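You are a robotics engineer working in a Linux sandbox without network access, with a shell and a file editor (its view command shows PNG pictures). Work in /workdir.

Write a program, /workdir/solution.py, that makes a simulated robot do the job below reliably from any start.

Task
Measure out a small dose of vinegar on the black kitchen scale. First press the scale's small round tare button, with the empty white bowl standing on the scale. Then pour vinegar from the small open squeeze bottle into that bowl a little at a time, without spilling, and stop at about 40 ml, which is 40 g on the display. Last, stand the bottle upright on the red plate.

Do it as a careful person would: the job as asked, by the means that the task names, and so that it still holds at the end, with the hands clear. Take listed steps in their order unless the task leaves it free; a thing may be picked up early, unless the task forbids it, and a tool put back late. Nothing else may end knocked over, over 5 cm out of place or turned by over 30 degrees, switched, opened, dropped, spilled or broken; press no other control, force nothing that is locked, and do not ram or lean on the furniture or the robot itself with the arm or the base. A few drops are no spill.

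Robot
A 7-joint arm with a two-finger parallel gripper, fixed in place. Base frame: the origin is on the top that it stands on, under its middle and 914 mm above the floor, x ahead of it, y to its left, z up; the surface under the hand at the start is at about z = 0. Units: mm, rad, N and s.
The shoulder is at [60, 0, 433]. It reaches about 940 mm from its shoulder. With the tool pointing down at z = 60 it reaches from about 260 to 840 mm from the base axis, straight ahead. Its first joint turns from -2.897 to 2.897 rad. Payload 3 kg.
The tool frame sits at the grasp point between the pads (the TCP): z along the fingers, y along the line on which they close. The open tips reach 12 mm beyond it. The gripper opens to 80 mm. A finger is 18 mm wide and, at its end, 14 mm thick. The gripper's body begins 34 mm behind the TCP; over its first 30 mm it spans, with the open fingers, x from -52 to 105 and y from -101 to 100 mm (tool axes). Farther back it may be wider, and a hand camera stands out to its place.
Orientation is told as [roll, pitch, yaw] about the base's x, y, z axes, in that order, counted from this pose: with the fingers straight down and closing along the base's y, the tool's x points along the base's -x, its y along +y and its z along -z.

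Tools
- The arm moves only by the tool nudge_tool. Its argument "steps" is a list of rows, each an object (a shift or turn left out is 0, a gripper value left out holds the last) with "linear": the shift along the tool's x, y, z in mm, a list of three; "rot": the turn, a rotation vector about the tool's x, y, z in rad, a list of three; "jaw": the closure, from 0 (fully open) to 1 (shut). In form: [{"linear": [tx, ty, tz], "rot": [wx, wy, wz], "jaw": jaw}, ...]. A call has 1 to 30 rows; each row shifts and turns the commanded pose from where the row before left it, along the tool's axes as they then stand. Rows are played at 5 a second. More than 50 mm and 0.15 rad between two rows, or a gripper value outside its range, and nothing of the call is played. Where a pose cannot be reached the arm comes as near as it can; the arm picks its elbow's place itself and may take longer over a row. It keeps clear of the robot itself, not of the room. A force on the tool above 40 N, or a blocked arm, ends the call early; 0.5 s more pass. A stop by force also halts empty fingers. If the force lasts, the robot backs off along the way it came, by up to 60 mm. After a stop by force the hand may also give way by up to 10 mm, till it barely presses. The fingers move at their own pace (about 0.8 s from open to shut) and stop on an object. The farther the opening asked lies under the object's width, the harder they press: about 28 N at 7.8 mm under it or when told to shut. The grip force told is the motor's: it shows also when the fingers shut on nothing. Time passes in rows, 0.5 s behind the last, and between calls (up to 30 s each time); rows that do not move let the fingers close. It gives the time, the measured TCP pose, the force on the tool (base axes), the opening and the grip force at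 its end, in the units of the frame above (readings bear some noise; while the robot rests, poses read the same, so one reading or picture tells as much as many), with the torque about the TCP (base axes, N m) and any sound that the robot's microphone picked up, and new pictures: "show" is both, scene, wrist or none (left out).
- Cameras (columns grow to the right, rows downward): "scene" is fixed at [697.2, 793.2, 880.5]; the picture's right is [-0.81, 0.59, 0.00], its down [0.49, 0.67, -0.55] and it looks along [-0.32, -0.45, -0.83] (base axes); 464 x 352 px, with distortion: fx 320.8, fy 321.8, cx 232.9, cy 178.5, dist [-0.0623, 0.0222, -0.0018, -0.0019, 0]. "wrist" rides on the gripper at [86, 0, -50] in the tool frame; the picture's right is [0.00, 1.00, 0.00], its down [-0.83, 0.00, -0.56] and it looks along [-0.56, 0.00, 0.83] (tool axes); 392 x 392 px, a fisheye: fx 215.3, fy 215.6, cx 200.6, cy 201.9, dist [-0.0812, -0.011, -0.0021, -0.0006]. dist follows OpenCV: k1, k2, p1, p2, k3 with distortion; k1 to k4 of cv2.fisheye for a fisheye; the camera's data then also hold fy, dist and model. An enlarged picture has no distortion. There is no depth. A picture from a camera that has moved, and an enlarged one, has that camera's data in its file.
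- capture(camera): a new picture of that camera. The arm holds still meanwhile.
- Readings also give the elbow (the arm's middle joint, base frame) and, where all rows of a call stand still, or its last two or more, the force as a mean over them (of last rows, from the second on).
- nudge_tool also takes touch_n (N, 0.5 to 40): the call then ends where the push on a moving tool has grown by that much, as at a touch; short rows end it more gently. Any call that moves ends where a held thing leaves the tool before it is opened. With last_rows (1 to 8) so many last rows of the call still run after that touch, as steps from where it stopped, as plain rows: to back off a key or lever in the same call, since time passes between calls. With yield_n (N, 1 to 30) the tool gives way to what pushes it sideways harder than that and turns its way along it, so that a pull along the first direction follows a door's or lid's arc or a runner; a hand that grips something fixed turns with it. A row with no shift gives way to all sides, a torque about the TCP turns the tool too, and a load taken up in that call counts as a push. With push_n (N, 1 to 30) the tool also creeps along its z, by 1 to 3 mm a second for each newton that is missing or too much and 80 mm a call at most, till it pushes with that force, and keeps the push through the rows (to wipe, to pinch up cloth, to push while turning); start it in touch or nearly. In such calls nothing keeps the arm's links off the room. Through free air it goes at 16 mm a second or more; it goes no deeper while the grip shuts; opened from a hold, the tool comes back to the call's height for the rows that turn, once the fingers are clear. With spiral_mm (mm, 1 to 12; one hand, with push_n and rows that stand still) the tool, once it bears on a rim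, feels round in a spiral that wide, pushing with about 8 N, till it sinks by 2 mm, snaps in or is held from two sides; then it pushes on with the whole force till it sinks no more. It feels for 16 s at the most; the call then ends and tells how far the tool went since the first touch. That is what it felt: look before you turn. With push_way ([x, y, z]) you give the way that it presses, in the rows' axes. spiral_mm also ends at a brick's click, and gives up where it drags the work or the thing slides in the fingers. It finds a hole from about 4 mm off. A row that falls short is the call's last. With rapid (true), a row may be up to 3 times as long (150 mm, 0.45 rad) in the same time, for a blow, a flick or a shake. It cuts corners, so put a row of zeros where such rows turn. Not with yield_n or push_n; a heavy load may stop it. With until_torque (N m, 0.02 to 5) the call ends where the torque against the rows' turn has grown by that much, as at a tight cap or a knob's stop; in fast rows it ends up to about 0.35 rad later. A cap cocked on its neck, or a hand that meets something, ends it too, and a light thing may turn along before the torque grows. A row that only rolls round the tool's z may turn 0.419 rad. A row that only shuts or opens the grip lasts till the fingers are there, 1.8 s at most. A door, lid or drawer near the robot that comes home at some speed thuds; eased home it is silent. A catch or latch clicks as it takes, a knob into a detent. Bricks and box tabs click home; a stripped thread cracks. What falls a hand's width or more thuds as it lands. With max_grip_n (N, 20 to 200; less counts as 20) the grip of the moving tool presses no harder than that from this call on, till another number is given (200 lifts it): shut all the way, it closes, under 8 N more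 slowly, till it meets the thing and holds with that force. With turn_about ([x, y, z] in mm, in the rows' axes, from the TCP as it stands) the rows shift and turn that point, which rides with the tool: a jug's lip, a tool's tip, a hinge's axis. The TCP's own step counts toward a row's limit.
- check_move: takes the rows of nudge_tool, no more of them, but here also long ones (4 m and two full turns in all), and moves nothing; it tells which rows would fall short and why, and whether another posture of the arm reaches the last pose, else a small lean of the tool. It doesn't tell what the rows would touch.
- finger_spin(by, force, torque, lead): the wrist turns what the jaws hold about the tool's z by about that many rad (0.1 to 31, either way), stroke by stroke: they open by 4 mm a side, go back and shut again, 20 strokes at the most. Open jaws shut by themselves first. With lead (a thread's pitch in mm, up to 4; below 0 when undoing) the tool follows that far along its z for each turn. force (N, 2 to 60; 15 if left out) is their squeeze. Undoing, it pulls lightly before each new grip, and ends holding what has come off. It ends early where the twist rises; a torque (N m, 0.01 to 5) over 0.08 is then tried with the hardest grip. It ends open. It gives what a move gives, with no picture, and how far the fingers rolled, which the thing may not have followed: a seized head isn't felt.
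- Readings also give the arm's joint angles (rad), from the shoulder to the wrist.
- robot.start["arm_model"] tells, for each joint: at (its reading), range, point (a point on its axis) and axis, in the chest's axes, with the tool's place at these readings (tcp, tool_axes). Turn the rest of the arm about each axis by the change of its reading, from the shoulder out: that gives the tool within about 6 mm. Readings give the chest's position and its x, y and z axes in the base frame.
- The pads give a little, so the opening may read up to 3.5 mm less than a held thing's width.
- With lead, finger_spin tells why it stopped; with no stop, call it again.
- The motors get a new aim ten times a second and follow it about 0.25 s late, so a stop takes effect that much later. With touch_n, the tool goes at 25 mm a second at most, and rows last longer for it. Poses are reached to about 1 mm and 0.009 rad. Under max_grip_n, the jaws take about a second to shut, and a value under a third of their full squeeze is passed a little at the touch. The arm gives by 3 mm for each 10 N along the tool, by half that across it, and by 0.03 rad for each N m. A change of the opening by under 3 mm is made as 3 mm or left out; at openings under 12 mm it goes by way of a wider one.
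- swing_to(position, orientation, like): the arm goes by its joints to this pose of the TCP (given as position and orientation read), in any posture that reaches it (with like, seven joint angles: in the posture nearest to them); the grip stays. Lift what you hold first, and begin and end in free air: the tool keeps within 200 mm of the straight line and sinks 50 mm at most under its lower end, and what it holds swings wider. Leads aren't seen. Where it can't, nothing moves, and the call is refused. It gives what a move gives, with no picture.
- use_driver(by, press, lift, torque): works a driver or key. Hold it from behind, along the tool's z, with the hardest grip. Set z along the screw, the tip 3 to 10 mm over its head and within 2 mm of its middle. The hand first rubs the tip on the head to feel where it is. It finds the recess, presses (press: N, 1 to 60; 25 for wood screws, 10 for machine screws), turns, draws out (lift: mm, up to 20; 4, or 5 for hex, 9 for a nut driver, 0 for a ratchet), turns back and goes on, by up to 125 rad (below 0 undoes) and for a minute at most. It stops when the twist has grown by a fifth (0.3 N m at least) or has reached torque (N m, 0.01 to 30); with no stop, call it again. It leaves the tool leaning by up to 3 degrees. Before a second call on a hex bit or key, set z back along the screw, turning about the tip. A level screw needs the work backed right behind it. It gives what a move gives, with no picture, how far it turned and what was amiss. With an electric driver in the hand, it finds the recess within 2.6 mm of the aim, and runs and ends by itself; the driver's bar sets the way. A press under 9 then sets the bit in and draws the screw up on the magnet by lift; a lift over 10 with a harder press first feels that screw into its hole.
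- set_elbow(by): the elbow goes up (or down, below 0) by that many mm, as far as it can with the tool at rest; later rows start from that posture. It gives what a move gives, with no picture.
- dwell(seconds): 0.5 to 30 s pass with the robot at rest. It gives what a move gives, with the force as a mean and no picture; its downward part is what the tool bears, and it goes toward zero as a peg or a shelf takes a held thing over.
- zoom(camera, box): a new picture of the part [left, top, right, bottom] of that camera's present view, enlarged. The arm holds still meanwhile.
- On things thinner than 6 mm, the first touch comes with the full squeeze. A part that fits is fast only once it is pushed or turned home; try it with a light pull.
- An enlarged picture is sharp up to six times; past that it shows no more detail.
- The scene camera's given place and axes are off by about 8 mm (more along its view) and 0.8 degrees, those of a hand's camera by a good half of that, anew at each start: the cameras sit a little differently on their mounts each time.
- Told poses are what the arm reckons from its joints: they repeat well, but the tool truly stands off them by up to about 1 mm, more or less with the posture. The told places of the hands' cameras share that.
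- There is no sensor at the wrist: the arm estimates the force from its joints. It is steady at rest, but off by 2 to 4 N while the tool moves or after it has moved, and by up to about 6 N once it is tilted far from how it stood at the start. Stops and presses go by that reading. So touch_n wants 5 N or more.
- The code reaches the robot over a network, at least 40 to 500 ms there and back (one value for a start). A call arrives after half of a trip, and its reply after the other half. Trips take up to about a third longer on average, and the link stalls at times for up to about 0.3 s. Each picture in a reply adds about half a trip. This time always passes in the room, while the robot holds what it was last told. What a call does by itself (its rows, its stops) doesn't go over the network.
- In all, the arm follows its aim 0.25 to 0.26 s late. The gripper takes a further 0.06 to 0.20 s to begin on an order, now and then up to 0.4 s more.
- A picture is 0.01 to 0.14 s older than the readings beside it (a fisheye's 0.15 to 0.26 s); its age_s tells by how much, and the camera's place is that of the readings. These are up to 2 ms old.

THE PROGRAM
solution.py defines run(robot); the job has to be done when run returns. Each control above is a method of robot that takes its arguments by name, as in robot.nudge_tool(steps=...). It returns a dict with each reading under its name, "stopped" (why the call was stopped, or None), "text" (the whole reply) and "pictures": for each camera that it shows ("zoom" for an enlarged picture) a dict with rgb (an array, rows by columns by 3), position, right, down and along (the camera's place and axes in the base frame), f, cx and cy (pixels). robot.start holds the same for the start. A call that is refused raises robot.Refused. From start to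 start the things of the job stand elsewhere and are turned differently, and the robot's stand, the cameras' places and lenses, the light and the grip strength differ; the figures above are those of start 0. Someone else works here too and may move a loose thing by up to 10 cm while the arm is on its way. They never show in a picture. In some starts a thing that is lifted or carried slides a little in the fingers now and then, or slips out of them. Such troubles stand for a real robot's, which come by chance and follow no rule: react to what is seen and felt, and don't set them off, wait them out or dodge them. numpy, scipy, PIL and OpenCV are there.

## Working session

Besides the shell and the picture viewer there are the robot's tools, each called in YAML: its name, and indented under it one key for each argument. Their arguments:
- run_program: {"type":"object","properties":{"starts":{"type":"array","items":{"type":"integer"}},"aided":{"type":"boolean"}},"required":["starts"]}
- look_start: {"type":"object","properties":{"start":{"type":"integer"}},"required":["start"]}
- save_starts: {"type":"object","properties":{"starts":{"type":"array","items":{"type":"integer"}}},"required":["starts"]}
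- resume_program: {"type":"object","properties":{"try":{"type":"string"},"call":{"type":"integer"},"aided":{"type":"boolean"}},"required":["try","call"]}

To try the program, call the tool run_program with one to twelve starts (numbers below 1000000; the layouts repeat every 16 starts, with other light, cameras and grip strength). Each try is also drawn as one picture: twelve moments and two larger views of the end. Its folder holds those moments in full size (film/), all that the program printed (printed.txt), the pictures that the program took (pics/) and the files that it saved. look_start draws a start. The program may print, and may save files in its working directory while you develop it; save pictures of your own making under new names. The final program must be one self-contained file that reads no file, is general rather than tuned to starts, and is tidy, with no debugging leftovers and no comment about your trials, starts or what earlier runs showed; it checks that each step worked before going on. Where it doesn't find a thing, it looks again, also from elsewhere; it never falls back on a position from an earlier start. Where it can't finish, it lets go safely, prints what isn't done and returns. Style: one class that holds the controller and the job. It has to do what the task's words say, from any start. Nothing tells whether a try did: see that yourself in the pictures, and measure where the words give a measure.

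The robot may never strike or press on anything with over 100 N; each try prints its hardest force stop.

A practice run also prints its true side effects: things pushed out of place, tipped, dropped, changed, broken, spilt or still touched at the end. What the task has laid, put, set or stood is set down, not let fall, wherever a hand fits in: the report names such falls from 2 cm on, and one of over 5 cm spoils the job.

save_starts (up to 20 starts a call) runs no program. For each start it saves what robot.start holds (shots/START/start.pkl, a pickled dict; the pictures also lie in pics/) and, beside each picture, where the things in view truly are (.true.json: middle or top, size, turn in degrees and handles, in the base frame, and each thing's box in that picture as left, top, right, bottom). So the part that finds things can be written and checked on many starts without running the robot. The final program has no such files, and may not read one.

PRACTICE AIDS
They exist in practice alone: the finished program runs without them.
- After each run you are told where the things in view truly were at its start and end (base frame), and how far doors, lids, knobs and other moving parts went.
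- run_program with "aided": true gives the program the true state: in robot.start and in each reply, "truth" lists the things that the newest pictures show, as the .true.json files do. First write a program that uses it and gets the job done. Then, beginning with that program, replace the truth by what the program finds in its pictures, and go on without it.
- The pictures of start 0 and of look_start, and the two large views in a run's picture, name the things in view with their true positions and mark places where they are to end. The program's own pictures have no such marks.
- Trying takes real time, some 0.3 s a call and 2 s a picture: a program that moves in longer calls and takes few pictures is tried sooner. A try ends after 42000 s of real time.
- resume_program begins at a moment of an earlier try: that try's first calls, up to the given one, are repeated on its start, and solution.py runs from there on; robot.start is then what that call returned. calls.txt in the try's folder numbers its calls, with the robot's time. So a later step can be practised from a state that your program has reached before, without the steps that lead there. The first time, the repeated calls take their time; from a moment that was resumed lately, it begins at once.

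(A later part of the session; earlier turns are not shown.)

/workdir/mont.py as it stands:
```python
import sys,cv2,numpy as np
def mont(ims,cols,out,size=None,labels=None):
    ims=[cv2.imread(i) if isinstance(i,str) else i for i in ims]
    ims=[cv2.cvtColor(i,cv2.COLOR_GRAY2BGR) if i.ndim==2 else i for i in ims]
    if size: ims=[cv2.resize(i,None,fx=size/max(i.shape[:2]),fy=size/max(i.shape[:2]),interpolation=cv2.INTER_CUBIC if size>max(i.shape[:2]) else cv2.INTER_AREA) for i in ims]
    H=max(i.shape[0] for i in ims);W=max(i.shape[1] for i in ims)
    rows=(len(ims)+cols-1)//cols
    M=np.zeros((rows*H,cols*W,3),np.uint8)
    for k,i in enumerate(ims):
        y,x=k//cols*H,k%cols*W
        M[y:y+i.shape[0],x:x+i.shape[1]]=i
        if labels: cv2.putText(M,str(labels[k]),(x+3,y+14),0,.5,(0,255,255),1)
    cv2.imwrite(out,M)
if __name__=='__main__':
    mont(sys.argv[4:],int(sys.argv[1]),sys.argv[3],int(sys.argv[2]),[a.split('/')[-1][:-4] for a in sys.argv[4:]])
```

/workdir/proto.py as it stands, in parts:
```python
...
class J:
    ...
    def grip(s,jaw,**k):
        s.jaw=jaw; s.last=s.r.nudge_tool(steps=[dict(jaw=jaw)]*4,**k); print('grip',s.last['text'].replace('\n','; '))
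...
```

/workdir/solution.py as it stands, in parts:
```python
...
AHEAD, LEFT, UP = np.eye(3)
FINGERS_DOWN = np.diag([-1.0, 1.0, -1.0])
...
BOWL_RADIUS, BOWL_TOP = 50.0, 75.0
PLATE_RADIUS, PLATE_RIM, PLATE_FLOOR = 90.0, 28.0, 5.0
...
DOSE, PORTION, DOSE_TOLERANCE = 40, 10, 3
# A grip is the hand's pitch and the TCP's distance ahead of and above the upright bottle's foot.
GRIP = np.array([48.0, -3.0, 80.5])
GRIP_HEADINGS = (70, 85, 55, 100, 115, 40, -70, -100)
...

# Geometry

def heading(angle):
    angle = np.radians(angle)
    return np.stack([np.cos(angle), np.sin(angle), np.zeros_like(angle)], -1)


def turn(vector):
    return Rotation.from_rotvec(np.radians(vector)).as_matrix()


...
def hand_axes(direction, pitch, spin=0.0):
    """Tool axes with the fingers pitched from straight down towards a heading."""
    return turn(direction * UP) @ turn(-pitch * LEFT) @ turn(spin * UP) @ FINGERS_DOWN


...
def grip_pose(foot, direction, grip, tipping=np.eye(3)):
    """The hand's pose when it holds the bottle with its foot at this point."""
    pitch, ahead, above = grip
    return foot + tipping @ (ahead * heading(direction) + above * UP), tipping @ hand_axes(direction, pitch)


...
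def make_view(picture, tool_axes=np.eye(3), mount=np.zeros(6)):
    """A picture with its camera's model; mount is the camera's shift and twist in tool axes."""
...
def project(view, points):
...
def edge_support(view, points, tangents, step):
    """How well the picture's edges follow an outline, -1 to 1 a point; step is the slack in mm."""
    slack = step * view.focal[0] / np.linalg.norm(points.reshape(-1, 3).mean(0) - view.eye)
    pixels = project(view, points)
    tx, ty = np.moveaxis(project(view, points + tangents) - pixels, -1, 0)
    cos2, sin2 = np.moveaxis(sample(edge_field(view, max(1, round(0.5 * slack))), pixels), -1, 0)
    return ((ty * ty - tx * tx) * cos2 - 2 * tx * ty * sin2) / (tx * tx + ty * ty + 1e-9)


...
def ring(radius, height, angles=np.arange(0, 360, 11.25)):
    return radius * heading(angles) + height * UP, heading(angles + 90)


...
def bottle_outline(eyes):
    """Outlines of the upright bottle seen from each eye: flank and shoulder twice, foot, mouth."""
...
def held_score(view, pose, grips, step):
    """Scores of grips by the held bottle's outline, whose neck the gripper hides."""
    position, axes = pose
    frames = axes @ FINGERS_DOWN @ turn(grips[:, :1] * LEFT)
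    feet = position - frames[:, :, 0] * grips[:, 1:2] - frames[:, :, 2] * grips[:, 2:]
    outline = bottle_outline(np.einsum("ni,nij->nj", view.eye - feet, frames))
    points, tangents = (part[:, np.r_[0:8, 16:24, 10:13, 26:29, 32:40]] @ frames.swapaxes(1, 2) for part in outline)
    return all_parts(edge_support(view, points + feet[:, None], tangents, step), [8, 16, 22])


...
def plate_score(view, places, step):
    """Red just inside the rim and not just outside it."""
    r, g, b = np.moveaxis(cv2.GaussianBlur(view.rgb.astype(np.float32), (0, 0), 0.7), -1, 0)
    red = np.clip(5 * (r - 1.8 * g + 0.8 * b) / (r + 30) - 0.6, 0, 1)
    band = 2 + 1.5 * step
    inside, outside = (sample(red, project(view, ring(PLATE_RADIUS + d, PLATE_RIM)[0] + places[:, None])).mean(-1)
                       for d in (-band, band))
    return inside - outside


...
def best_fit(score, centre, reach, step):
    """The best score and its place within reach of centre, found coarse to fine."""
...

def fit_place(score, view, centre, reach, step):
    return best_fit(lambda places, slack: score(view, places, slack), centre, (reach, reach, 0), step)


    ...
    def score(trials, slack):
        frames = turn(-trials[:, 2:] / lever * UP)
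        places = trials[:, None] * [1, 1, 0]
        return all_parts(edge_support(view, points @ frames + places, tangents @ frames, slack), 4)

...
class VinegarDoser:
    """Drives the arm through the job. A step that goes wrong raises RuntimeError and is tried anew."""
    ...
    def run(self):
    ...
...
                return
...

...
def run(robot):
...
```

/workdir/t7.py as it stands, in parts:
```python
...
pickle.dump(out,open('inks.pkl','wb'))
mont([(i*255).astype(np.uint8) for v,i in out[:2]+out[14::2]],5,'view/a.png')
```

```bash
                    self.travel(grip_pose(place, direction + GRIP_HEADINGS[0], self.grip))
            for camera in ("scene", "wrist"):
                yield camera, self.look(camera)

    # The scale

    def on_scale(self, offset):
        return self.display + turn(self.yaw * UP) @ offset

    def find_scale(self):
        for _, survey in self.surveys():
            for s0, guess, _ in scales_in(survey)[:2]:
                self.look_at(guess, hand_axes(bearing(guess), 0), 340)
                view = self.look()
                for s1, self.bowl, yaw in scales_in(view)[:1]:
                    fits = [fit_rectangle(view, DISPLAY_SIZE, self.bowl - turn(way * UP) @ TO_BOWL, way, 30, 6, 2)
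                            for way in (yaw, yaw + 180)]
                    score, self.display, self.yaw = max(fits, key=lambda fit: fit[0])
                    print("DBG scale", round(s0, 2), round(s1, 2), [round(f[0], 2) for f in fits], self.bowl, self.display.round(1), round(self.yaw, 1))
                    if score > 0.5:
                        return
        raise RuntimeError("the scale with its bowl is not to be seen")

    def sight_display(self, reach):
        """Updates the display's place from an enlarged view, which it returns; None if not there."""
        view = self.zoom(self.display + SCALE_TOP * UP, 42 + reach)
        score, middle, yaw = fit_rectangle(view, DISPLAY_SIZE, self.display, self.yaw, reach, reach / 2, 1.5)
        if reach > 4 or score < 0.85: print("DBG display", round(score, 2), middle.round(1), round(yaw, 1))
        if score < 0.55:
            return None
        self.display, self.yaw = middle, yaw
        return view

    def calibrate(self):
        """Finds how the wrist camera sits on its mount, so that three views of the display agree."""
        sightings = []
        for pitch, spin in ((0, 0), (22, 85), (25, 165)):
            self.look_at(self.display + SCALE_TOP * UP, hand_axes(bearing(self.display), pitch, spin), 250)
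            view = self.sight_display(21)
            if view is None:
                raise RuntimeError("the display is not where it was seen")
            sightings.append((view.picture, self.pose[1], display_edges(view, self.display, self.yaw)))

        def misfit(unknowns):
            mount, middle, yaw = unknowns[:6], np.r_[unknowns[6:8], 0], unknowns[8]
            points, tangents = rectangle(DISPLAY_SIZE, yaw, np.zeros(3))
            errors = [0.6 * mount / np.repeat((3, 0.35), 3)]
            for picture, axes, pixels in sightings:
                view = make_view(picture, axes, mount)
                rays = np.c_[(pixels - view.centre) / view.focal, np.ones(len(pixels))] @ view.axes
                seen = view.eye + rays * (SCALE_TOP - view.eye[2]) / rays[:, 2:]
                errors.append(np.cross(seen - middle - points, tangents)[:, 2])
            return np.concatenate(errors)

        fit = least_squares(misfit, np.r_[self.mount, self.display[:2], self.yaw], loss="soft_l1")
        print("DBG calib", fit.x.round(2), fit.fun[6:].std().round(2), abs(fit.fun[6:]).max().round(2))
        if fit.fun[6:].std() > 1:
            raise RuntimeError("the views of the display do not agree")
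        self.mount, self.display, self.yaw = fit.x[:6], np.r_[fit.x[6:8], 0], fit.x[8]

    def weigh(self):
        for reach in (3, 9, 21):
            view = self.sight_display(reach)
            grams = read_display(view, self.display, self.yaw) if view else None
            if grams is not None:
                return grams
        raise RuntimeError("the display cannot be read")

    def tare(self):
        self.find_scale()
        self.calibrate()
        self.find_bottle()
        pose = self.clear_press()
        if pose is None:
            self.stand_on_plate()
            pose = self.clear_press()
        if pose is None:
            raise RuntimeError("the tare button is out of reach")
        axes = pose[1]
        for force in (8, 15, 28):
            self.travel((pose[0] + 130 * UP, axes))
            print("DBG before tare", self.weigh(), self.display.round(1), round(self.yaw, 1))
            score, self.bowl = fit_place(bowl_score, self.look(), self.on_scale(TO_BOWL), 40, 2)
            print("DBG bowl", round(score, 2), self.bowl)
            if score < 0.4:
                raise RuntimeError("the bowl is not on the scale")
            pose = press_pose(self.on_scale(TO_BUTTON), axes)
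            self.move((pose[0] + 8 * UP, axes), stride=25)
            self.move((pose[0] - (4 + 0.4 * force) * UP, axes), stride=1.5, touch=force)
            print("DBG press", (self.pose[0] - pose[0]).round(1), self.readings.get("heard"), self.readings["contact_force"])
            self.move((pose[0] + 130 * UP, axes), stride=25)
            self.wait(1)
            if self.weigh() == 0:
                print("The scale is tared.")
                return
        raise RuntimeError("the display does not show 0 g")

    def clear_press(self):
        """A pose on the button that the arm reaches without touching the bottle, or None."""
        for direction, pitch, spin in PRESS_POSTURES:
            position, axes = press_pose(self.on_scale(TO_BUTTON), hand_axes(self.yaw + direction, pitch, spin))
            points = hand_points(80) @ axes.T + position
            room = apart(points[points[:, 2] < BOTTLE_HEIGHTS[-1] + 10], self.bottle).min() - BOTTLE_RADII[0]
            print("DBG room", direction, round(room))
            if room > 12 and self.reaches((position + 130 * UP, axes), (position - 3 * UP, axes)):
                return position, axes
        return None

    # The bottle

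    def sight_bottle(self, reach):
        """Updates the bottle's place from the wrist camera; tells whether it stands within reach."""
        score, place = fit_place(bottle_score, self.look(), self.bottle, reach, 2)
        print("DBG bottle", reach, round(score, 2), place.round(1))
        if score > 0.45:
            self.bottle = place
        return score > 0.45

    def bottle_guesses(self):
        if self.bottle is not None:
            yield self.bottle
        for camera, survey in self.surveys():
            fits = []
            for place in likely_places(bottle_score, survey, 10, 0.15):
                fits.append(fit_place(bottle_score, self.zoom(place + 58 * UP, 110, camera), place, 24, 1.5))
                print("DBG guess", camera, bottle_score(survey, place[None], 4).round(2), round(fits[-1][0], 2), fits[-1][1].round())
                if fits[-1][0] > 0.7:
                    break
            yield from (place for score, place in sorted(fits, key=lambda fit: -fit[0])[:2] if score > 0.45)

    def find_bottle(self):
        for self.bottle in self.bottle_guesses():
            self.look_at(self.bottle + 58 * UP, hand_axes(bearing(self.bottle) + GRIP_HEADINGS[0], 20), 300)
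            if self.sight_bottle(130):
                return
        self.bottle = None
        raise RuntimeError("the bottle is not to be seen standing")

    def grip_heading(self, foot, grip, obstacles):
        """A heading from which the arm reaches the bottle at foot, with the low camera clear."""
        for offset in GRIP_HEADINGS:
            position, axes = grip_pose(foot, bearing(foot) + offset, grip)
            camera = position + axes @ CAMERA_AT
            if (all(apart(camera, place) > radius + 30 for place, radius in obstacles)
                    and self.reaches((position - 80 * axes[:, 2], axes), (position, axes))):
                return bearing(foot) + offset
        raise RuntimeError("there is no way to reach the bottle's place")

    def pick_up(self):
        self.find_bottle()
        self.find_plate()
        obstacles = [(self.bowl, BOWL_RADIUS)]
        if apart(self.bottle, self.plate) > PLATE_RADIUS:
            obstacles.append((self.plate, PLATE_RADIUS))
        for _ in range(4):
            expected = self.bottle
            direction = self.grip_heading(expected, GRIP, obstacles)
            position, axes = grip_pose(expected, direction, GRIP)
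            self.travel((position - 80 * axes[:, 2], axes))
            if not self.sight_bottle(120):
                self.find_bottle()
            if apart(self.bottle, expected) < 10:
                break
        else:
            raise RuntimeError("the bottle does not stay in its place")
        position, axes = grip_pose(self.bottle, direction, GRIP)
        self.move((position - 80 * axes[:, 2], axes), (position - 45 * axes[:, 2], axes), stride=20)
        if self.move((position, axes), stride=6, touch=8):
            raise RuntimeError("the hand touched something on its way to the bottle")
        self.set_jaw(1.0)
        self.grip, self.picked_from = GRIP, (self.bottle, direction)
        print("DBG grip", round(direction - bearing(self.bottle)), self.readings["finger_gap"], self.readings["finger_force"])
        if not self.holding():
            raise RuntimeError("the fingers did not close on the bottle")
        self.check_grip()
        self.move((position + 110 * UP, axes), stride=15)
        self.check_grip()

    def check_grip(self):
        """Measures how the bottle sits in the fingers, since it may slide."""
        view = self.look()
        score, grip = best_fit(lambda grips, slack: held_score(view, self.pose, grips, slack / 2),
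                               self.grip, (18, 10, 24), 2)
        print("DBG held", round(score, 2), grip.round(1), self.readings["finger_gap"], self.readings["clock"])
        if score > 0.45:
            self.grip = grip

    # Pouring

    def tilt_to(self, tilt):
        tilts = np.linspace(self.tilt, tilt, 2 + int(abs(tilt - self.tilt) / 6))[1:]
        self.move(*(pour_pose(self.bowl, self.yaw, step, self.grip) for step in tilts), stride=25, swing=7)
        self.tilt = tilt

    def hover_over_bowl(self):
        for _ in range(4):
            expected, direction = self.bowl, self.yaw + POUR_HAND_HEADING
            self.travel(grip_pose(expected - 50 * heading(direction) + 190 * UP, direction, self.grip))
            score, self.bowl = fit_place(bowl_score, self.look(), expected, 120, 2)
            print("DBG bowl", round(score, 2), self.bowl)
            if score < 0.5:
                self.bowl = expected
                break
            if apart(self.bowl, expected) < 10:
                self.check_grip()
                self.move(pour_pose(self.bowl, self.yaw, 0, self.grip), stride=25)
                return
            self.display = self.display + self.bowl - expected
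        raise RuntimeError("the bowl is not to be seen at rest")

    def settled_weight(self):
        grams = self.weigh()
        for _ in range(6):
            self.wait(1.5)
            before, grams = grams, self.weigh()
            if grams == before:
                break
        return grams

    def pour_portion(self, grams, goal):
        """Tilts on whenever the flow stalls, until the display reaches the goal."""
        changed = self.readings["clock"]
        while grams < goal:
            if self.readings["clock"] - changed < 1.4:
                self.wait(0.5)
            elif self.tilt < FULL_TILT:
                self.tilt_to(self.tilt + np.clip((DOSE - grams) / 14, 0.5, 2.5))
                changed = self.readings["clock"]
            else:
                raise RuntimeError(f"no more vinegar comes, at {grams} g")
            before, grams = grams, self.weigh()
            print("DBG pour", self.readings["clock"], round(self.tilt, 1), grams)
            if grams > before:
                changed = self.readings["clock"]

    def pour(self):
        if not self.holding():
            self.pick_up()
        self.hover_over_bowl()
        self.tilt_to(DRY_TILT)
        grams, running = self.settled_weight(), DRY_TILT
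        while grams < DOSE - 1:
            self.check_grip()
            self.tilt_to(running)
            self.pour_portion(grams, min(grams + PORTION - 2, DOSE - 1))
            running = self.tilt - 1.5
            self.tilt_to(self.tilt - 10)
            grams = self.settled_weight()
            print("DBG portion", grams)
        self.tilt_to(DRY_TILT)
        grams = self.settled_weight()
        self.tilt_to(0)
        print(f"The display shows {grams} g.")
        if abs(grams - DOSE) > DOSE_TOLERANCE:
            print(f"Not done: the dose is not {DOSE} g.")

    # The plate

    def find_plate(self):
        for _, survey in self.surveys():
            for self.plate in likely_places(plate_score, survey, 1, 0.45):
                print("DBG plate", self.plate, plate_score(survey, self.plate[None], 4).round(2))
                return
        raise RuntimeError("the plate is not to be seen")

    def sight_plate(self):
        """Updates the plate's place from the wrist camera; tells whether it has stayed."""
        expected = self.plate
        score, self.plate = fit_place(plate_score, self.look(), expected, 130, 4)
        print("DBG sight plate", round(score, 2), self.plate)
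        if score < 0.45:
            self.find_plate()
        return score >= 0.45 and apart(self.plate, expected) < 12

    def set_down(self, foot, direction):
        """Lowers the bottle from just above until it stands, and lets go."""
        self.move(grip_pose(foot + 8 * UP, direction, self.grip), stride=10)
        if not self.move(grip_pose(foot - 10 * UP, direction, self.grip), stride=1.5, touch=6):
            raise RuntimeError("the bottle's foot met nothing")
        print("DBG set down", (self.pose[0] - grip_pose(foot, direction, self.grip)[0]).round(1))
        self.bottle = foot
        self.release()

    def stand_on_plate(self):
        if not self.holding():
            self.pick_up()
        for _ in range(5):
            direction = self.grip_heading(self.plate + PLATE_FLOOR * UP, self.grip, [(self.bowl, BOWL_RADIUS)])
            self.travel(grip_pose(self.plate - 70 * heading(direction) + 140 * UP, direction, self.grip))
            if self.sight_plate():
                self.check_grip()
                self.move(grip_pose(self.plate + 45 * UP, direction, self.grip), stride=20)
                if self.sight_plate():
                    break
        else:
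            raise RuntimeError("the plate does not stay in its place")
        self.check_grip()
        self.set_down(self.plate + PLATE_FLOOR * UP, direction)
        self.move((self.aim[0] + 70 * UP, self.aim[1]))
        self.sight_plate()
        if not self.sight_bottle(60) or apart(self.bottle, self.plate) > 30:
            raise RuntimeError("the bottle is not seen standing on the plate")
        print("The bottle stands on the plate.")

    def put_back(self):
        """Sets a bottle that is still held down where it was taken from."""
        if self.holding():
            foot, direction = self.picked_from
            self.travel(grip_pose(foot + 45 * UP, direction, self.grip))
            self.set_down(foot, direction)


def run(robot):
    VinegarDoser(robot).run()
E
cat > t11.py <<'E'
import pickle,time,json
from solution import *
from t4 import truth
for i in range(0,56,3):
    d=pickle.load(open(f'shots/{i}/start.pkl','rb')); T=truth(i)
    v=make_view(d['pictures']['scene']); t0=time.time()
    e=lambda p,n: np.linalg.norm(p[:2]-T[n]['centre'][:2])
    f=scales_in(v); t1=time.time()
    print(i,[(round(a,2),round(e(p,'small white bowl')),round(y)) for a,p,y in f[:3]],[round(e(p,'red side plate')) for p in likely_places(plate_score,v,2,.45)],[round(e(p,'vinegar squeeze bottle')) for p in likely_places(bottle_score,v,5,.15)],round(t1-t0,1),round(time.time()-t1,1))
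L=pickle.load(open('runs/004_start31/log.pkl','rb'))
for n,r,pose in L:
    if n in('g3','lift','p0','w78','w86','w94','w100','pl0','pl1'):
        v=make_view(r['pictures']['wrist']); t0=time.time()
        s,g=best_fit(lambda grips, slack: held_score(v,pose, grips, slack / 2),GRIP,(18,10,24),2)
        print(n,round(s,2),g,round(time.time()-t0,1))
    if n in('g0','g1','pl2'):
        v=make_view(r['pictures']['wrist']); t0=time.time()
        print(n,fit_place(bottle_score,v,np.array([371,419,0.]) if n[0]=='g' else np.array([252,282,5.]),130,2),round(time.time()-t0,1))
    if n in('pl0','pl1','pl2'): print(n,fit_place(plate_score,v,np.array([252,282,0.]),130,4))
disp=np.array([631,628,0])-55*heading(49)-2*heading(139); out=[]
for n,r,pose in L:
    if n[0]=='z' or n in('d0','d1'):
        v=make_view(r['pictures']['zoom']); t0=time.time()
        s,m,y=fit_rectangle(v,DISPLAY_SIZE,disp,49,6,3,1.5); out.append(read_display(v,m,y))
print(out,time.time()-t0)
for t in (0,20,42,60,70,85,95,105,114): print(t,pour_pose(np.array([517,655,0.]),49,t,GRIP)[0].round())
E
python3 t11.py
```

```text
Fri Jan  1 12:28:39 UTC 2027
0 [(np.float64(0.91), 7, 49), (np.float64(0.34), 316, 46), (np.float64(0.34), 887, 135)] [17] [857, 906, 28, 265, 1090] 1.6 2.3
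3 [(np.float64(0.65), 22, 49), (np.float64(0.32), 299, 46)] [33] [32, 353, 421, 328, 642] 0.7 1.6
6 [(np.float64(0.47), 9, 49), (np.float64(0.25), 829, 127)] [4] [5, 1037, 984, 526, 292] 1.1 1.2
9 [(np.float64(0.6), 8, 49), (np.float64(0.38), 244, 47)] [9] [6, 876, 419, 769, 318] 1.1 1.5
12 [(np.float64(0.79), 9, 49), (np.float64(0.3), 236, 4)] [10] [672, 816, 731, 648, 926] 1.0 1.7
15 [(np.float64(0.7), 16, 49), (np.float64(0.34), 1083, 79), (np.float64(0.31), 422, 44)] [19] [855, 20, 807, 754, 798] 1.3 1.6
18 [(np.float64(0.83), 4, 49), (np.float64(0.45), 418, 43)] [4] [5, 305, 380, 1052, 1339] 0.7 1.2
21 [(np.float64(0.51), 18, 5), (np.float64(0.27), 945, 163)] [19] [11, 268, 379, 447, 1021] 1.1 1.3
24 [(np.float64(0.61), 7, 49), (np.float64(0.28), 301, 47)] [10] [8, 353, 394, 744, 353] 1.0 2.1
27 [(np.float64(0.82), 8, 49), (np.float64(0.36), 259, 130)] [5] [5, 393, 231, 52, 752] 0.8 1.0
30 [(np.float64(0.55), 3, 50), (np.float64(0.29), 1000, 110)] [5] [2, 766, 1127, 1052, 882] 1.1 1.2
33 [(np.float64(0.5), 21, 49)] [35] [16, 854, 809, 199, 775] 1.3 1.6
36 [(np.float64(0.87), 13, 49), (np.float64(0.27), 442, 49)] [13] [16, 1164, 662, 752, 1116] 1.3 1.2
39 [(np.float64(0.77), 11, 49), (np.float64(0.37), 233, 124), (np.float64(0.3), 902, 135)] [10] [12, 340, 858, 272, 816] 1.7 2.5
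42 [(np.float64(0.53), 18, 50)] [18] [14, 780, 699, 62, 764] 0.8 0.7
45 [(np.float64(0.56), 6, 4), (np.float64(0.37), 208, 93)] [6] [4, 1242, 1175, 374, 897] 1.2 1.9
48 [(np.float64(0.5), 7, 52)] [6] [10, 613, 459, 550, 869] 1.0 0.9
51 [(np.float64(0.84), 11, 49), (np.float64(0.33), 1092, 14), (np.float64(0.29), 320, 125)] [11] [12, 330, 364, 220, 538] 1.0 1.0
54 [(np.float64(0.54), 14, 48), (np.float64(0.27), 427, 37)] [7] [180, 623, 546, 16, 568] 1.0 0.9
g0 (np.float64(0.3349938665271789), array([368. , 417.5,   0. ])) 0.4
g1 (np.float64(0.3867235348814657), array([368. , 419.5,   0. ])) 0.2
g3 0.24 [62. -8. 78.] 0.1
lift 0.25 [ 38. -12.  76.] 0.1
p0 0.28 [52.   1.  78.5] 0.1
w78 0.27 [31.5  4.  92. ] 0.1
w86 0.29 [ 44.  -10.   90.5] 0.1
w94 0.32 [51.   2.5 78. ] 0.1
w100 0.38 [54.5  3.  79.5] 0.1
pl0 0.31 [ 37.5 -11.  102.5] 0.1
pl0 (np.float32(0.616409), array([251., 275.,   0.]))
pl1 0.32 [62.5 -7.5 78. ] 0.1
pl1 (np.float32(0.42357406), array([246., 284.,   0.]))
pl2 (np.float64(0.6794888619385322), array([249. , 281.5,   5. ])) 0.2
pl2 (np.float32(0.60642827), array([253., 275.,   0.]))
[135, 0, 0, 0, 0, 0, 0, 0, 0, 0, 0, 0, 0, 0, 0, 3, 5, 8, 10, 11, 13, 15, 19, 21, 22, 25, 27, 29, 31, 33, 35, 38, 38, 40, 42, 45, 46, 48, 49, 51, 51, 52, 53, 53, 54, 54, 55, 56, 56, 56] 0.03811931610107422
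0 [546. 645. 182.]
20 [557. 642. 186.]
42 [565. 639. 154.]
60 [567. 639. 127.]
70 [567. 639. 123.]
85 [564. 640. 124.]
95 [561. 641. 123.]
105 [557. 642. 122.]
114 [552. 643. 131.]
```

```bash
cd /workdir && cat > t12.py <<'E'
import pickle,time,json
from solution import *
from mont import mont
def draw(v,P,S,k=2):
    im=cv2.resize(v.rgb[:,:,::-1],None,fx=k,fy=k,interpolation=cv2.INTER_CUBIC)
    for u,s in zip(project(v,P),S):
        cv2.circle(im,tuple(int(a) for a in (u+.5)*k),2,(0,255,0) if s>.5 else (0,255,255) if s>.2 else (0,0,255),-1)
    return im
if __name__=='__main__':
  L=pickle.load(open('runs/004_start31/log.pkl','rb')); ims=[]
  for n,r,pose in L:
    if n in('g3','w78','pl1'):
        best=None
        for dy in np.arange(-5,5,.5):
            v=make_view(r['pictures']['wrist'],pose[1],np.array([0,dy,0,0,0,0]))
            s,g=best_fit(lambda grips, slack: held_score(v,pose, grips, slack / 2),GRIP,(18,10,24),2)
            if best is None or s>best[0]: best=(s,g,dy,v)
        s,g,dy,v=best; print(n,s,g,dy)
        F=pose[1]@FINGERS_DOWN@turn(g[0]*LEFT); foot=pose[0]-F[:,0]*g[1]-F[:,2]*g[2]
        P,T=(a[0]@F.T for a in bottle_outline(((v.eye-foot)@F)[None])); ims.append(draw(v,P+foot,edge_support(v,P+foot,T,.25)))
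    if n in('g0','g1','pl2'):
        v=make_view(r['pictures']['wrist'])
        s,f=fit_place(bottle_score,v,np.array([371,419,0.]) if n[0]=='g' else np.array([252,282,5.]),130,2)
        P,T=(a[0] for a in bottle_outline((v.eye-f)[None])); ims.append(draw(v,P+f,edge_support(v,P+f,T,.5)))
  mont(ims,3,'view/a.png',660)
E
python3 t12.py
```

```text
g3 0.5567295271620585 [47.  -2.  80.5] -3.5
w78 0.6109691921267247 [47.  -1.5 82. ] -3.0
pl1 0.6999288637261377 [46.  -1.5 81.5] -3.5
```

View /workdir/view/a.png

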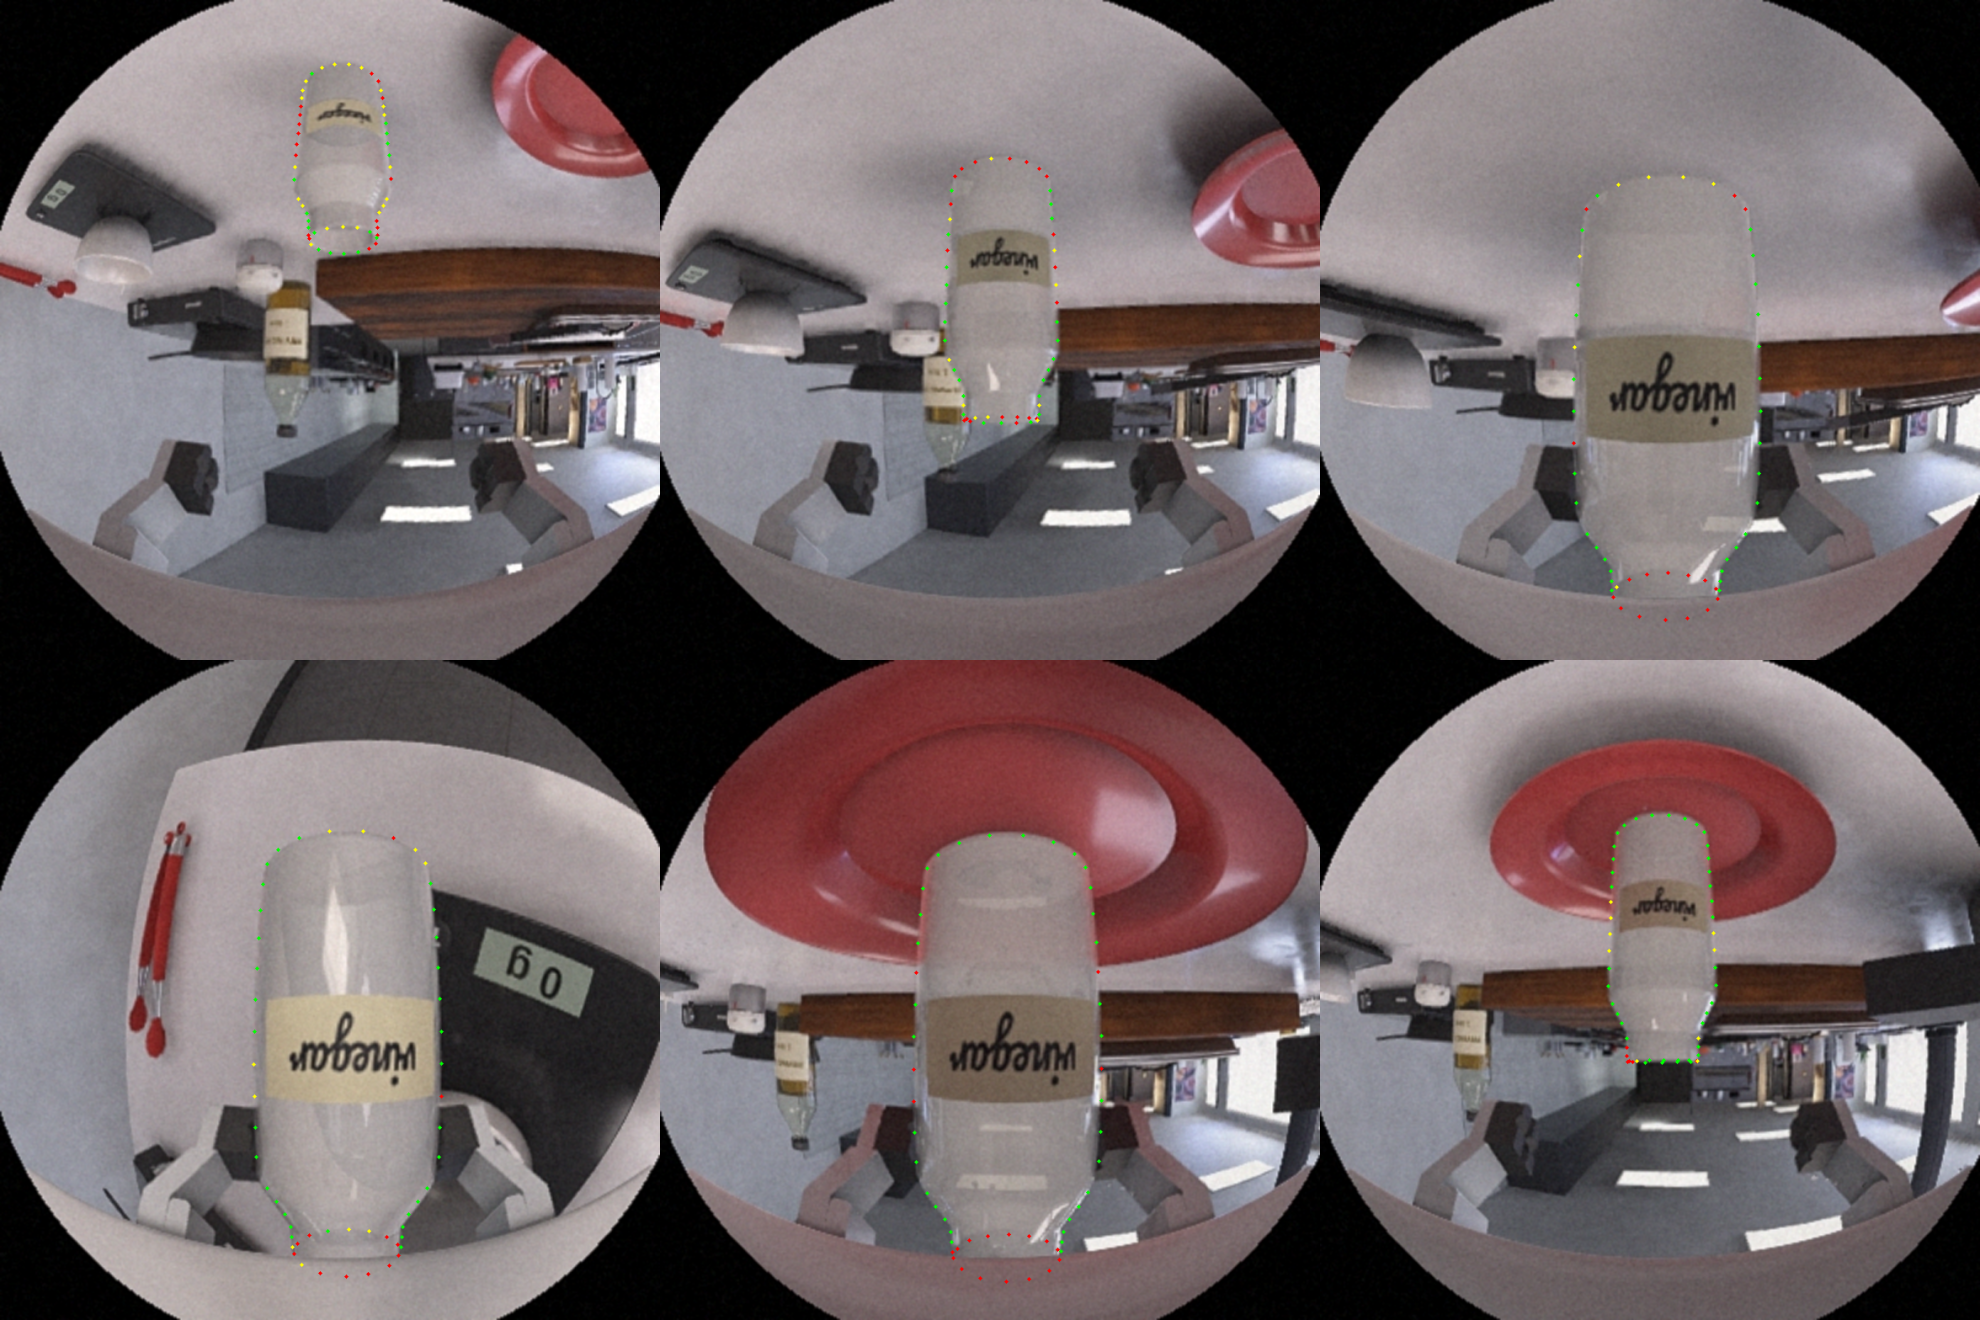

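```bash
cd /workdir && python3 - <<'E'
s=open('solution.py').read()
def rep(a,b,n=1):
    global s
    assert s.count(a)==n,(a,s.count(a))
    s=s.replace(a,b)
rep('''# A grip is the hand's pitch and the TCP's distance ahead of and above the upright bottle's foot.
GRIP = np.array([48.0, -3.0, 80.5])''','''# A grip is the hand's pitch and the TCP's place (ahead, left, up) from the upright bottle's foot.
GRIP = np.array([48.0, -3.0, 0.0, 80.5])''')
rep('''    pitch, ahead, above = grip
    return foot + tipping @ (ahead * heading(direction) + above * UP), tipping @ hand_axes(direction, pitch)''',
'''    return foot + tipping @ turn(direction * UP) @ grip[1:], tipping @ hand_axes(direction, grip[0])''')
rep('''    feet = position - frames[:, :, 0] * grips[:, 1:2] - frames[:, :, 2] * grips[:, 2:]''','''    feet = position - np.einsum("nij,nj->ni", frames, grips[:, 1:])''')
rep('''.reshape(-1, 3)


def best_fit''','''.reshape(-1, len(centre))


def best_fit''')
rep('''        score, grip = best_fit(lambda grips, slack: held_score(view, self.pose, grips, slack / 2),
                               self.grip, (18, 10, 24), 2)''','''        score, grip = best_fit(lambda grips, slack: held_score(view, self.pose, grips, slack),
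                               self.grip, (18, 10, 2, 24), 2)
        DBG.append(("held", view.picture, view.eye, view.axes, self.pose, grip))''')
rep("band = 2 + 1.5 * step","band = 5 + step")
rep("score < 0.45:\n            self.find_plate()\n        return score >= 0.45","score < 0.3:\n            self.find_plate()\n        return score >= 0.3")
rep('''        if score > 0.45:
            self.bottle = place
        return score > 0.45''','''        if score > 0.28:
            self.bottle = place
        return score > 0.28''')
rep('''def fit_place(score, view, centre, reach, step):
''','''def fit_place(score, view, centre, reach, step):
    DBG.append((score.__name__, view.picture, view.eye, view.axes, centre, reach, step))
''')
rep('''# Geometry
''','''DBG = []
# Geometry
''')
rep('''    VinegarDoser(robot).run()
''','''    import pickle, atexit  # DBG
    VinegarDoser(robot).run()
    pickle.dump(DBG, open("dbg.pkl", "wb"))
''')
open('solution.py','w').write(s)
E
```

```text
(no output)
```

run_program:
  starts: [0]

```text
start 0: the program ran to its end; ended at 183 s after 111 calls; force stops 0; side effects: none; picture: runs/007_start0/film.png
truly, at the start (base frame, mm): kitchen scale tare button middle [631.0, 628.0, 19.0], slid to -0.0 (shut 0.0, open 2.0); vinegar squeeze bottle middle [551.0, 414.0, 58.0], turned 133.0 degrees; small white bowl middle [517.0, 655.0, 46.0], turned 45.0 degrees; red side plate middle [342.0, 326.0, 14.0], turned -175.0 degrees; dial middle [325.0, 721.0, 48.0], turned to 0.0 degrees (shut 0.0, open 355.0); kitchen timer middle [325.0, 721.0, 17.0], turned 35.0 degrees; kitchen scale middle [530.0, 643.0, 9.0], turned 49.0 degrees; lid middle [223.0, 873.0, 264.0], turned 45.0 degrees
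truly, at the end (base frame, mm): kitchen scale tare button middle [631.0, 628.0, 19.0], slid to -0.0 (shut 0.0, open 2.0); vinegar squeeze bottle middle [551.0, 414.0, 58.0], turned 133.0 degrees; small white bowl middle [517.0, 655.0, 46.0], turned 45.0 degrees; red side plate middle [342.0, 326.0, 14.0], turned -175.0 degrees; kitchen scale middle [530.0, 643.0, 9.0], turned 49.0 degrees; dial middle [325.0, 721.0, 48.0], turned to 0.0 degrees (shut 0.0, open 355.0); kitchen timer middle [325.0, 721.0, 17.0], turned 35.0 degrees; nozzle cap middle [531.0, 884.0, 23.0], turned 45.0 degrees; clean frying tongs middle [763.0, 913.0, 15.0], turned 135.0 degrees
truly, parts that move: kitchen scale tare button slides from 0 (shut) to 2 (open) mm: -0 at the start, -0 to -0 on the way, -0 at the end; dial turns from 0 (shut) to 355 (open) degrees: 0 at the start, 0 to 0 on the way, 0 at the end; pan unit top drawer slides from 0 (shut) to 460 (open) mm: 0 at the start, 0 to 0 on the way, 0 at the end
t [0.22] 0.31 [500. 614.   0.]
DBG guess wrist [0.18] 0.39 [349. 712.   0.]
DBG guess wrist [0.2] 0.21 [552. 655.   0.]
DBG guess scene [0.45] 0.35 [-252.  115.    0.]
DBG guess scene [0.38] 0.65 [557. 420.   0.]
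DBG guess scene [0.36] 0.29 [581. 618.   0.]
DBG guess scene [0.36] 0.25 [-390.   20.    0.]
DBG guess scene [0.36] 0.26 [-458.  -26.    0.]
DBG guess scene [0.36] 0.25 [-492.  -47.    0.]
DBG guess scene [0.36] 0.35 [624. 618.   0.]
DBG guess scene [0.36] 0.29 [507. 678.   0.]
DBG guess scene [0.36] 0.32 [-329.   64.    0.]
DBG guess scene [0.34] 0.22 [-388. -266.    0.]
DBG bottle 130 0.41 [553.6 413.1   0. ]
DBG room -50 44
DBG before tare 135 [597.1 586.3   0. ] 49.4
DBG bowl 0.38 [536.63584939 653.29662427   0.        ]
Trouble: the bowl is not on the scale
DBG scale 0.45 0.69 [np.float64(0.92), np.float64(0.37)] [516. 652.   0.] [595.4 586.5   0. ] 48.4
DBG display 1.0 [596.6 586.5   0. ] 49.1
DBG display 0.99 [596.9 586.9   0. ] 49.1
DBG display 0.99 [596.6 587.6   0. ] 49.1
DBG calib [-1.1000e+00  6.4000e-01 -1.7100e+00  0.0000e+00 -1.2000e-01 -3.0000e-02
  5.9661e+02  5.8697e+02  4.9390e+01] 0.1 0.19
DBG bottle 130 0.4 [553.6 414.6   0. ]
DBG room -50 43
DBG before tare 135 [597.  585.8   0. ] 49.4
DBG bowl 0.37 [548.51999107 655.84637852   0.        ]
Trouble: the bowl is not on the scale
DBG scale 0.45 0.7 [np.float64(0.92), np.float64(0.33)] [516. 652.   0.] [596.  586.9   0. ] 47.6
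DBG display 1.0 [596.8 586.9   0. ] 49.1
DBG display 0.99 [596.  587.3   0. ] 49.8
DBG display 0.99 [596.4 586.5   0. ] 49.1
DBG calib [-7.6000e-01  6.3000e-01 -1.8300e+00  0.0000e+00 -1.1000e-01 -4.0000e-02
  5.9644e+02  5.8679e+02  4.9400e+01] 0.09 0.21
DBG bottle 130 0.4 [553.6 413.6   0. ]
DBG room -50 43
DBG before tare 135 [596.8 585.7   0. ] 49.4
DBG bowl 0.39 [535.82629197 652.63918037   0.        ]
Trouble: the bowl is not on the scale
DBG scale 0.46 0.69 [np.float64(0.92), np.float64(0.34)] [516. 652.   0.] [595.4 586.5   0. ] 48.4
DBG display 1.0 [596.2 587.2   0. ] 49.1
DBG display 1.0 [596.6 586.9   0. ] 49.1
DBG display 1.0 [596.6 586.9   0. ] 49.1
DBG calib [-1.2500e+00  4.0000e-01 -1.4800e+00 -1.0000e-02 -7.0000e-02 -2.0000e-02
  5.9652e+02  5.8705e+02  4.9400e+01] 0.07 0.14
DBG bottle 130 0.4 [554.1 413.6   0. ]
DBG room -50 44
DBG before tare 135 [596.9 585.9   0. ] 49.4
DBG bowl 0.35 [536.41114481 653.4068448    0.        ]
Trouble: the bowl is not on the scale
Not done: tare the scale; pour 40 g of vinegar; stand the bottle on the plate
```

```bash
cd /workdir && head -60 runs/007_start0/printed.txt; cat > dv.py <<'E'
import pickle,sys
import solution as S
from solution import *
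from mont import mont
from t12 import draw
def load(run):
    out=[]
    for e in pickle.load(open(f'{run}/dbg.pkl','rb')):
        v=make_view(e[1]); v.eye,v.axes=e[2],e[3]; out.append((e[0],v,*e[4:]))
    return out
def overlay(e,k=2):
    name,v=e[:2]
    if name=='held':
        pose,g=e[2:]; F=pose[1]@FINGERS_DOWN@turn(g[0]*LEFT); foot=pose[0]-F@g[1:]
        P,T=(a[0]@F.T for a in bottle_outline(((v.eye-foot)@F)[None])); return draw(v,P+foot,edge_support(v,P+foot,T,.5),k),'held'
    s,f=fit_place(getattr(S,name),v,*e[2:])
    if name=='bottle_score': P,T=(a[0] for a in bottle_outline((v.eye-f)[None]))
    elif name=='bowl_score': P,T=ring(BOWL_RADIUS,BOWL_TOP)
    else: P,T=ring(PLATE_RADIUS,PLATE_RIM)
    return draw(v,P+f,edge_support(v,P+f,T,.5),k),f'{name} {s:.2f}'
if __name__=='__main__':
    E=load(sys.argv[1]); 
    if len(sys.argv)==2: print([(i,e[0][:4],e[3] if e[0]!='held' else '') for i,e in enumerate(E)])
    else:
        o=[overlay(E[int(i)]) for i in sys.argv[2:]]; mont([a for a,b in o],3,'view/a.png',600,[b for a,b in o])
E
python3 dv.py runs/007_start0; python3 - <<'E'
import sys; sys.path.insert(0,'/workdir')
from dv import *
E=load('/workdir/runs/007_start0')
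ix=[i for i,e in enumerate(E) if e[0]=='bowl_score'][:1]+[i for i,e in enumerate(E) if e[0]=='bottle_score' and e[3]==130][:1]+[0,1,2,11]
o=[overlay(E[i]) for i in ix]; mont([a for a,b in o],3,'/workdir/view/a.png',600,[b for a,b in o])
E
```

```text
DBG scale 0.91 0.68 [np.float64(0.92), np.float64(0.36)] [516. 648.   0.] [594.4 584.5   0. ] 49.4
DBG display 0.99 [595.6 584.9   0. ] 49.4
DBG display 0.99 [598.9 585.6   0. ] 49.4
DBG display 0.99 [598.2 588.6   0. ] 49.4
DBG calib [-1.1200e+00  4.4000e-01 -1.3500e+00  1.0000e-02 -7.0000e-02 -2.0000e-02
  5.9673e+02  5.8705e+02  4.9390e+01] 0.07 0.15
DBG guess scene [0.48] 0.37 [-252.  115.    0.]
DBG guess scene [0.44] 0.3 [296. 310.   0.]
DBG guess scene [0.39] 0.32 [-405.   11.    0.]
DBG guess scene [0.37] 0.31 [-335.   60.    0.]
DBG guess scene [0.37] 0.32 [-354.   43.    0.]
DBG guess scene [0.36] 0.36 [642. 640.   0.]
DBG guess scene [0.36] 0.25 [-495.  -49.    0.]
DBG guess scene [0.35] 0.34 [-252.  115.    0.]
DBG guess scene [0.35] 0.36 [320. 396.   0.]
DBG guess scene [0.34] 0.27 [565. 604.   0.]
DBG guess wrist [0.38] 0.38 [640. 624.   0.]
DBG guess wrist [0.27] 0.38 [607. 586.   0.]
DBG guess wrist [0.29] 0.36 [576. 419.   0.]
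DBG guess wrist [0.24] 0.33 [419. 635.   0.]
DBG guess wrist [0.27] 0.34 [649. 585.   0.]
DBG guess wrist [0.24] 0.23 [637. 423.   0.]
DBG guess wrist [0.22] 0.24 [346. 663.   0.]
DBG guess wrist [0.22] 0.31 [500. 614.   0.]
DBG guess wrist [0.18] 0.39 [349. 712.   0.]
DBG guess wrist [0.2] 0.21 [552. 655.   0.]
DBG guess scene [0.45] 0.35 [-252.  115.    0.]
DBG guess scene [0.38] 0.65 [557. 420.   0.]
DBG guess scene [0.36] 0.29 [581. 618.   0.]
DBG guess scene [0.36] 0.25 [-390.   20.    0.]
DBG guess scene [0.36] 0.26 [-458.  -26.    0.]
DBG guess scene [0.36] 0.25 [-492.  -47.    0.]
DBG guess scene [0.36] 0.35 [624. 618.   0.]
DBG guess scene [0.36] 0.29 [507. 678.   0.]
DBG guess scene [0.36] 0.32 [-329.   64.    0.]
DBG guess scene [0.34] 0.22 [-388. -266.    0.]
DBG bottle 130 0.41 [553.6 413.1   0. ]
DBG room -50 44
DBG before tare 135 [597.1 586.3   0. ] 49.4
DBG bowl 0.38 [536.63584939 653.29662427   0.        ]
Trouble: the bowl is not on the scale
DBG scale 0.45 0.69 [np.float64(0.92), np.float64(0.37)] [516. 652.   0.] [595.4 586.5   0. ] 48.4
DBG display 1.0 [596.6 586.5   0. ] 49.1
DBG display 0.99 [596.9 586.9   0. ] 49.1
DBG display 0.99 [596.6 587.6   0. ] 49.1
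DBG calib [-1.1000e+00  6.4000e-01 -1.7100e+00  0.0000e+00 -1.2000e-01 -3.0000e-02
  5.9661e+02  5.8697e+02  4.9390e+01] 0.1 0.19
DBG bottle 130 0.4 [553.6 414.6   0. ]
DBG room -50 43
DBG before tare 135 [597.  585.8   0. ] 49.4
DBG bowl 0.37 [548.51999107 655.84637852   0.        ]
Trouble: the bowl is not on the scale
DBG scale 0.45 0.7 [np.float64(0.92), np.float64(0.33)] [516. 652.   0.] [596.  586.9   0. ] 47.6
DBG display 1.0 [596.8 586.9   0. ] 49.1
DBG display 0.99 [596.  587.3   0. ] 49.8
DBG display 0.99 [596.4 586.5   0. ] 49.1
DBG calib [-7.6000e-01  6.3000e-01 -1.8300e+00  0.0000e+00 -1.1000e-01 -4.0000e-02
  5.9644e+02  5.8679e+02  4.9400e+01] 0.09 0.21
DBG bottle 130 0.4 [553.6 413.6   0. ]
DBG room -50 43
[(0, 'bott', 24), (1, 'bott', 24), (2, 'bott', 24), (3, 'bott', 24), (4, 'bott', 24), (5, 'bott', 24), (6, 'bott', 24), (7, 'bott', 24), (8, 'bott', 24), (9, 'bott', 24), (10, 'bott', 24), (11, 'bott', 24), (12, 'bott', 24), (13, 'bott', 24), (14, 'bott', 24), (15, 'bott', 24), (16, 'bott', 24), (17, 'bott', 24), (18, 'bott', 24), (19, 'bott', 24), (20, 'bott', 24), (21, 'bott', 24), (22, 'bott', 24), (23, 'bott', 24), (24, 'bott', 24), (25, 'bott', 24), (26, 'bott', 24), (27, 'bott', 24), (28, 'bott', 24), (29, 'bott', 24), (30, 'bott', 130), (31, 'bowl', 40), (32, 'bott', 130), (33, 'bowl', 40), (34, 'bott', 130), (35, 'bowl', 40), (36, 'bott', 130), (37, 'bowl', 40)]
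```

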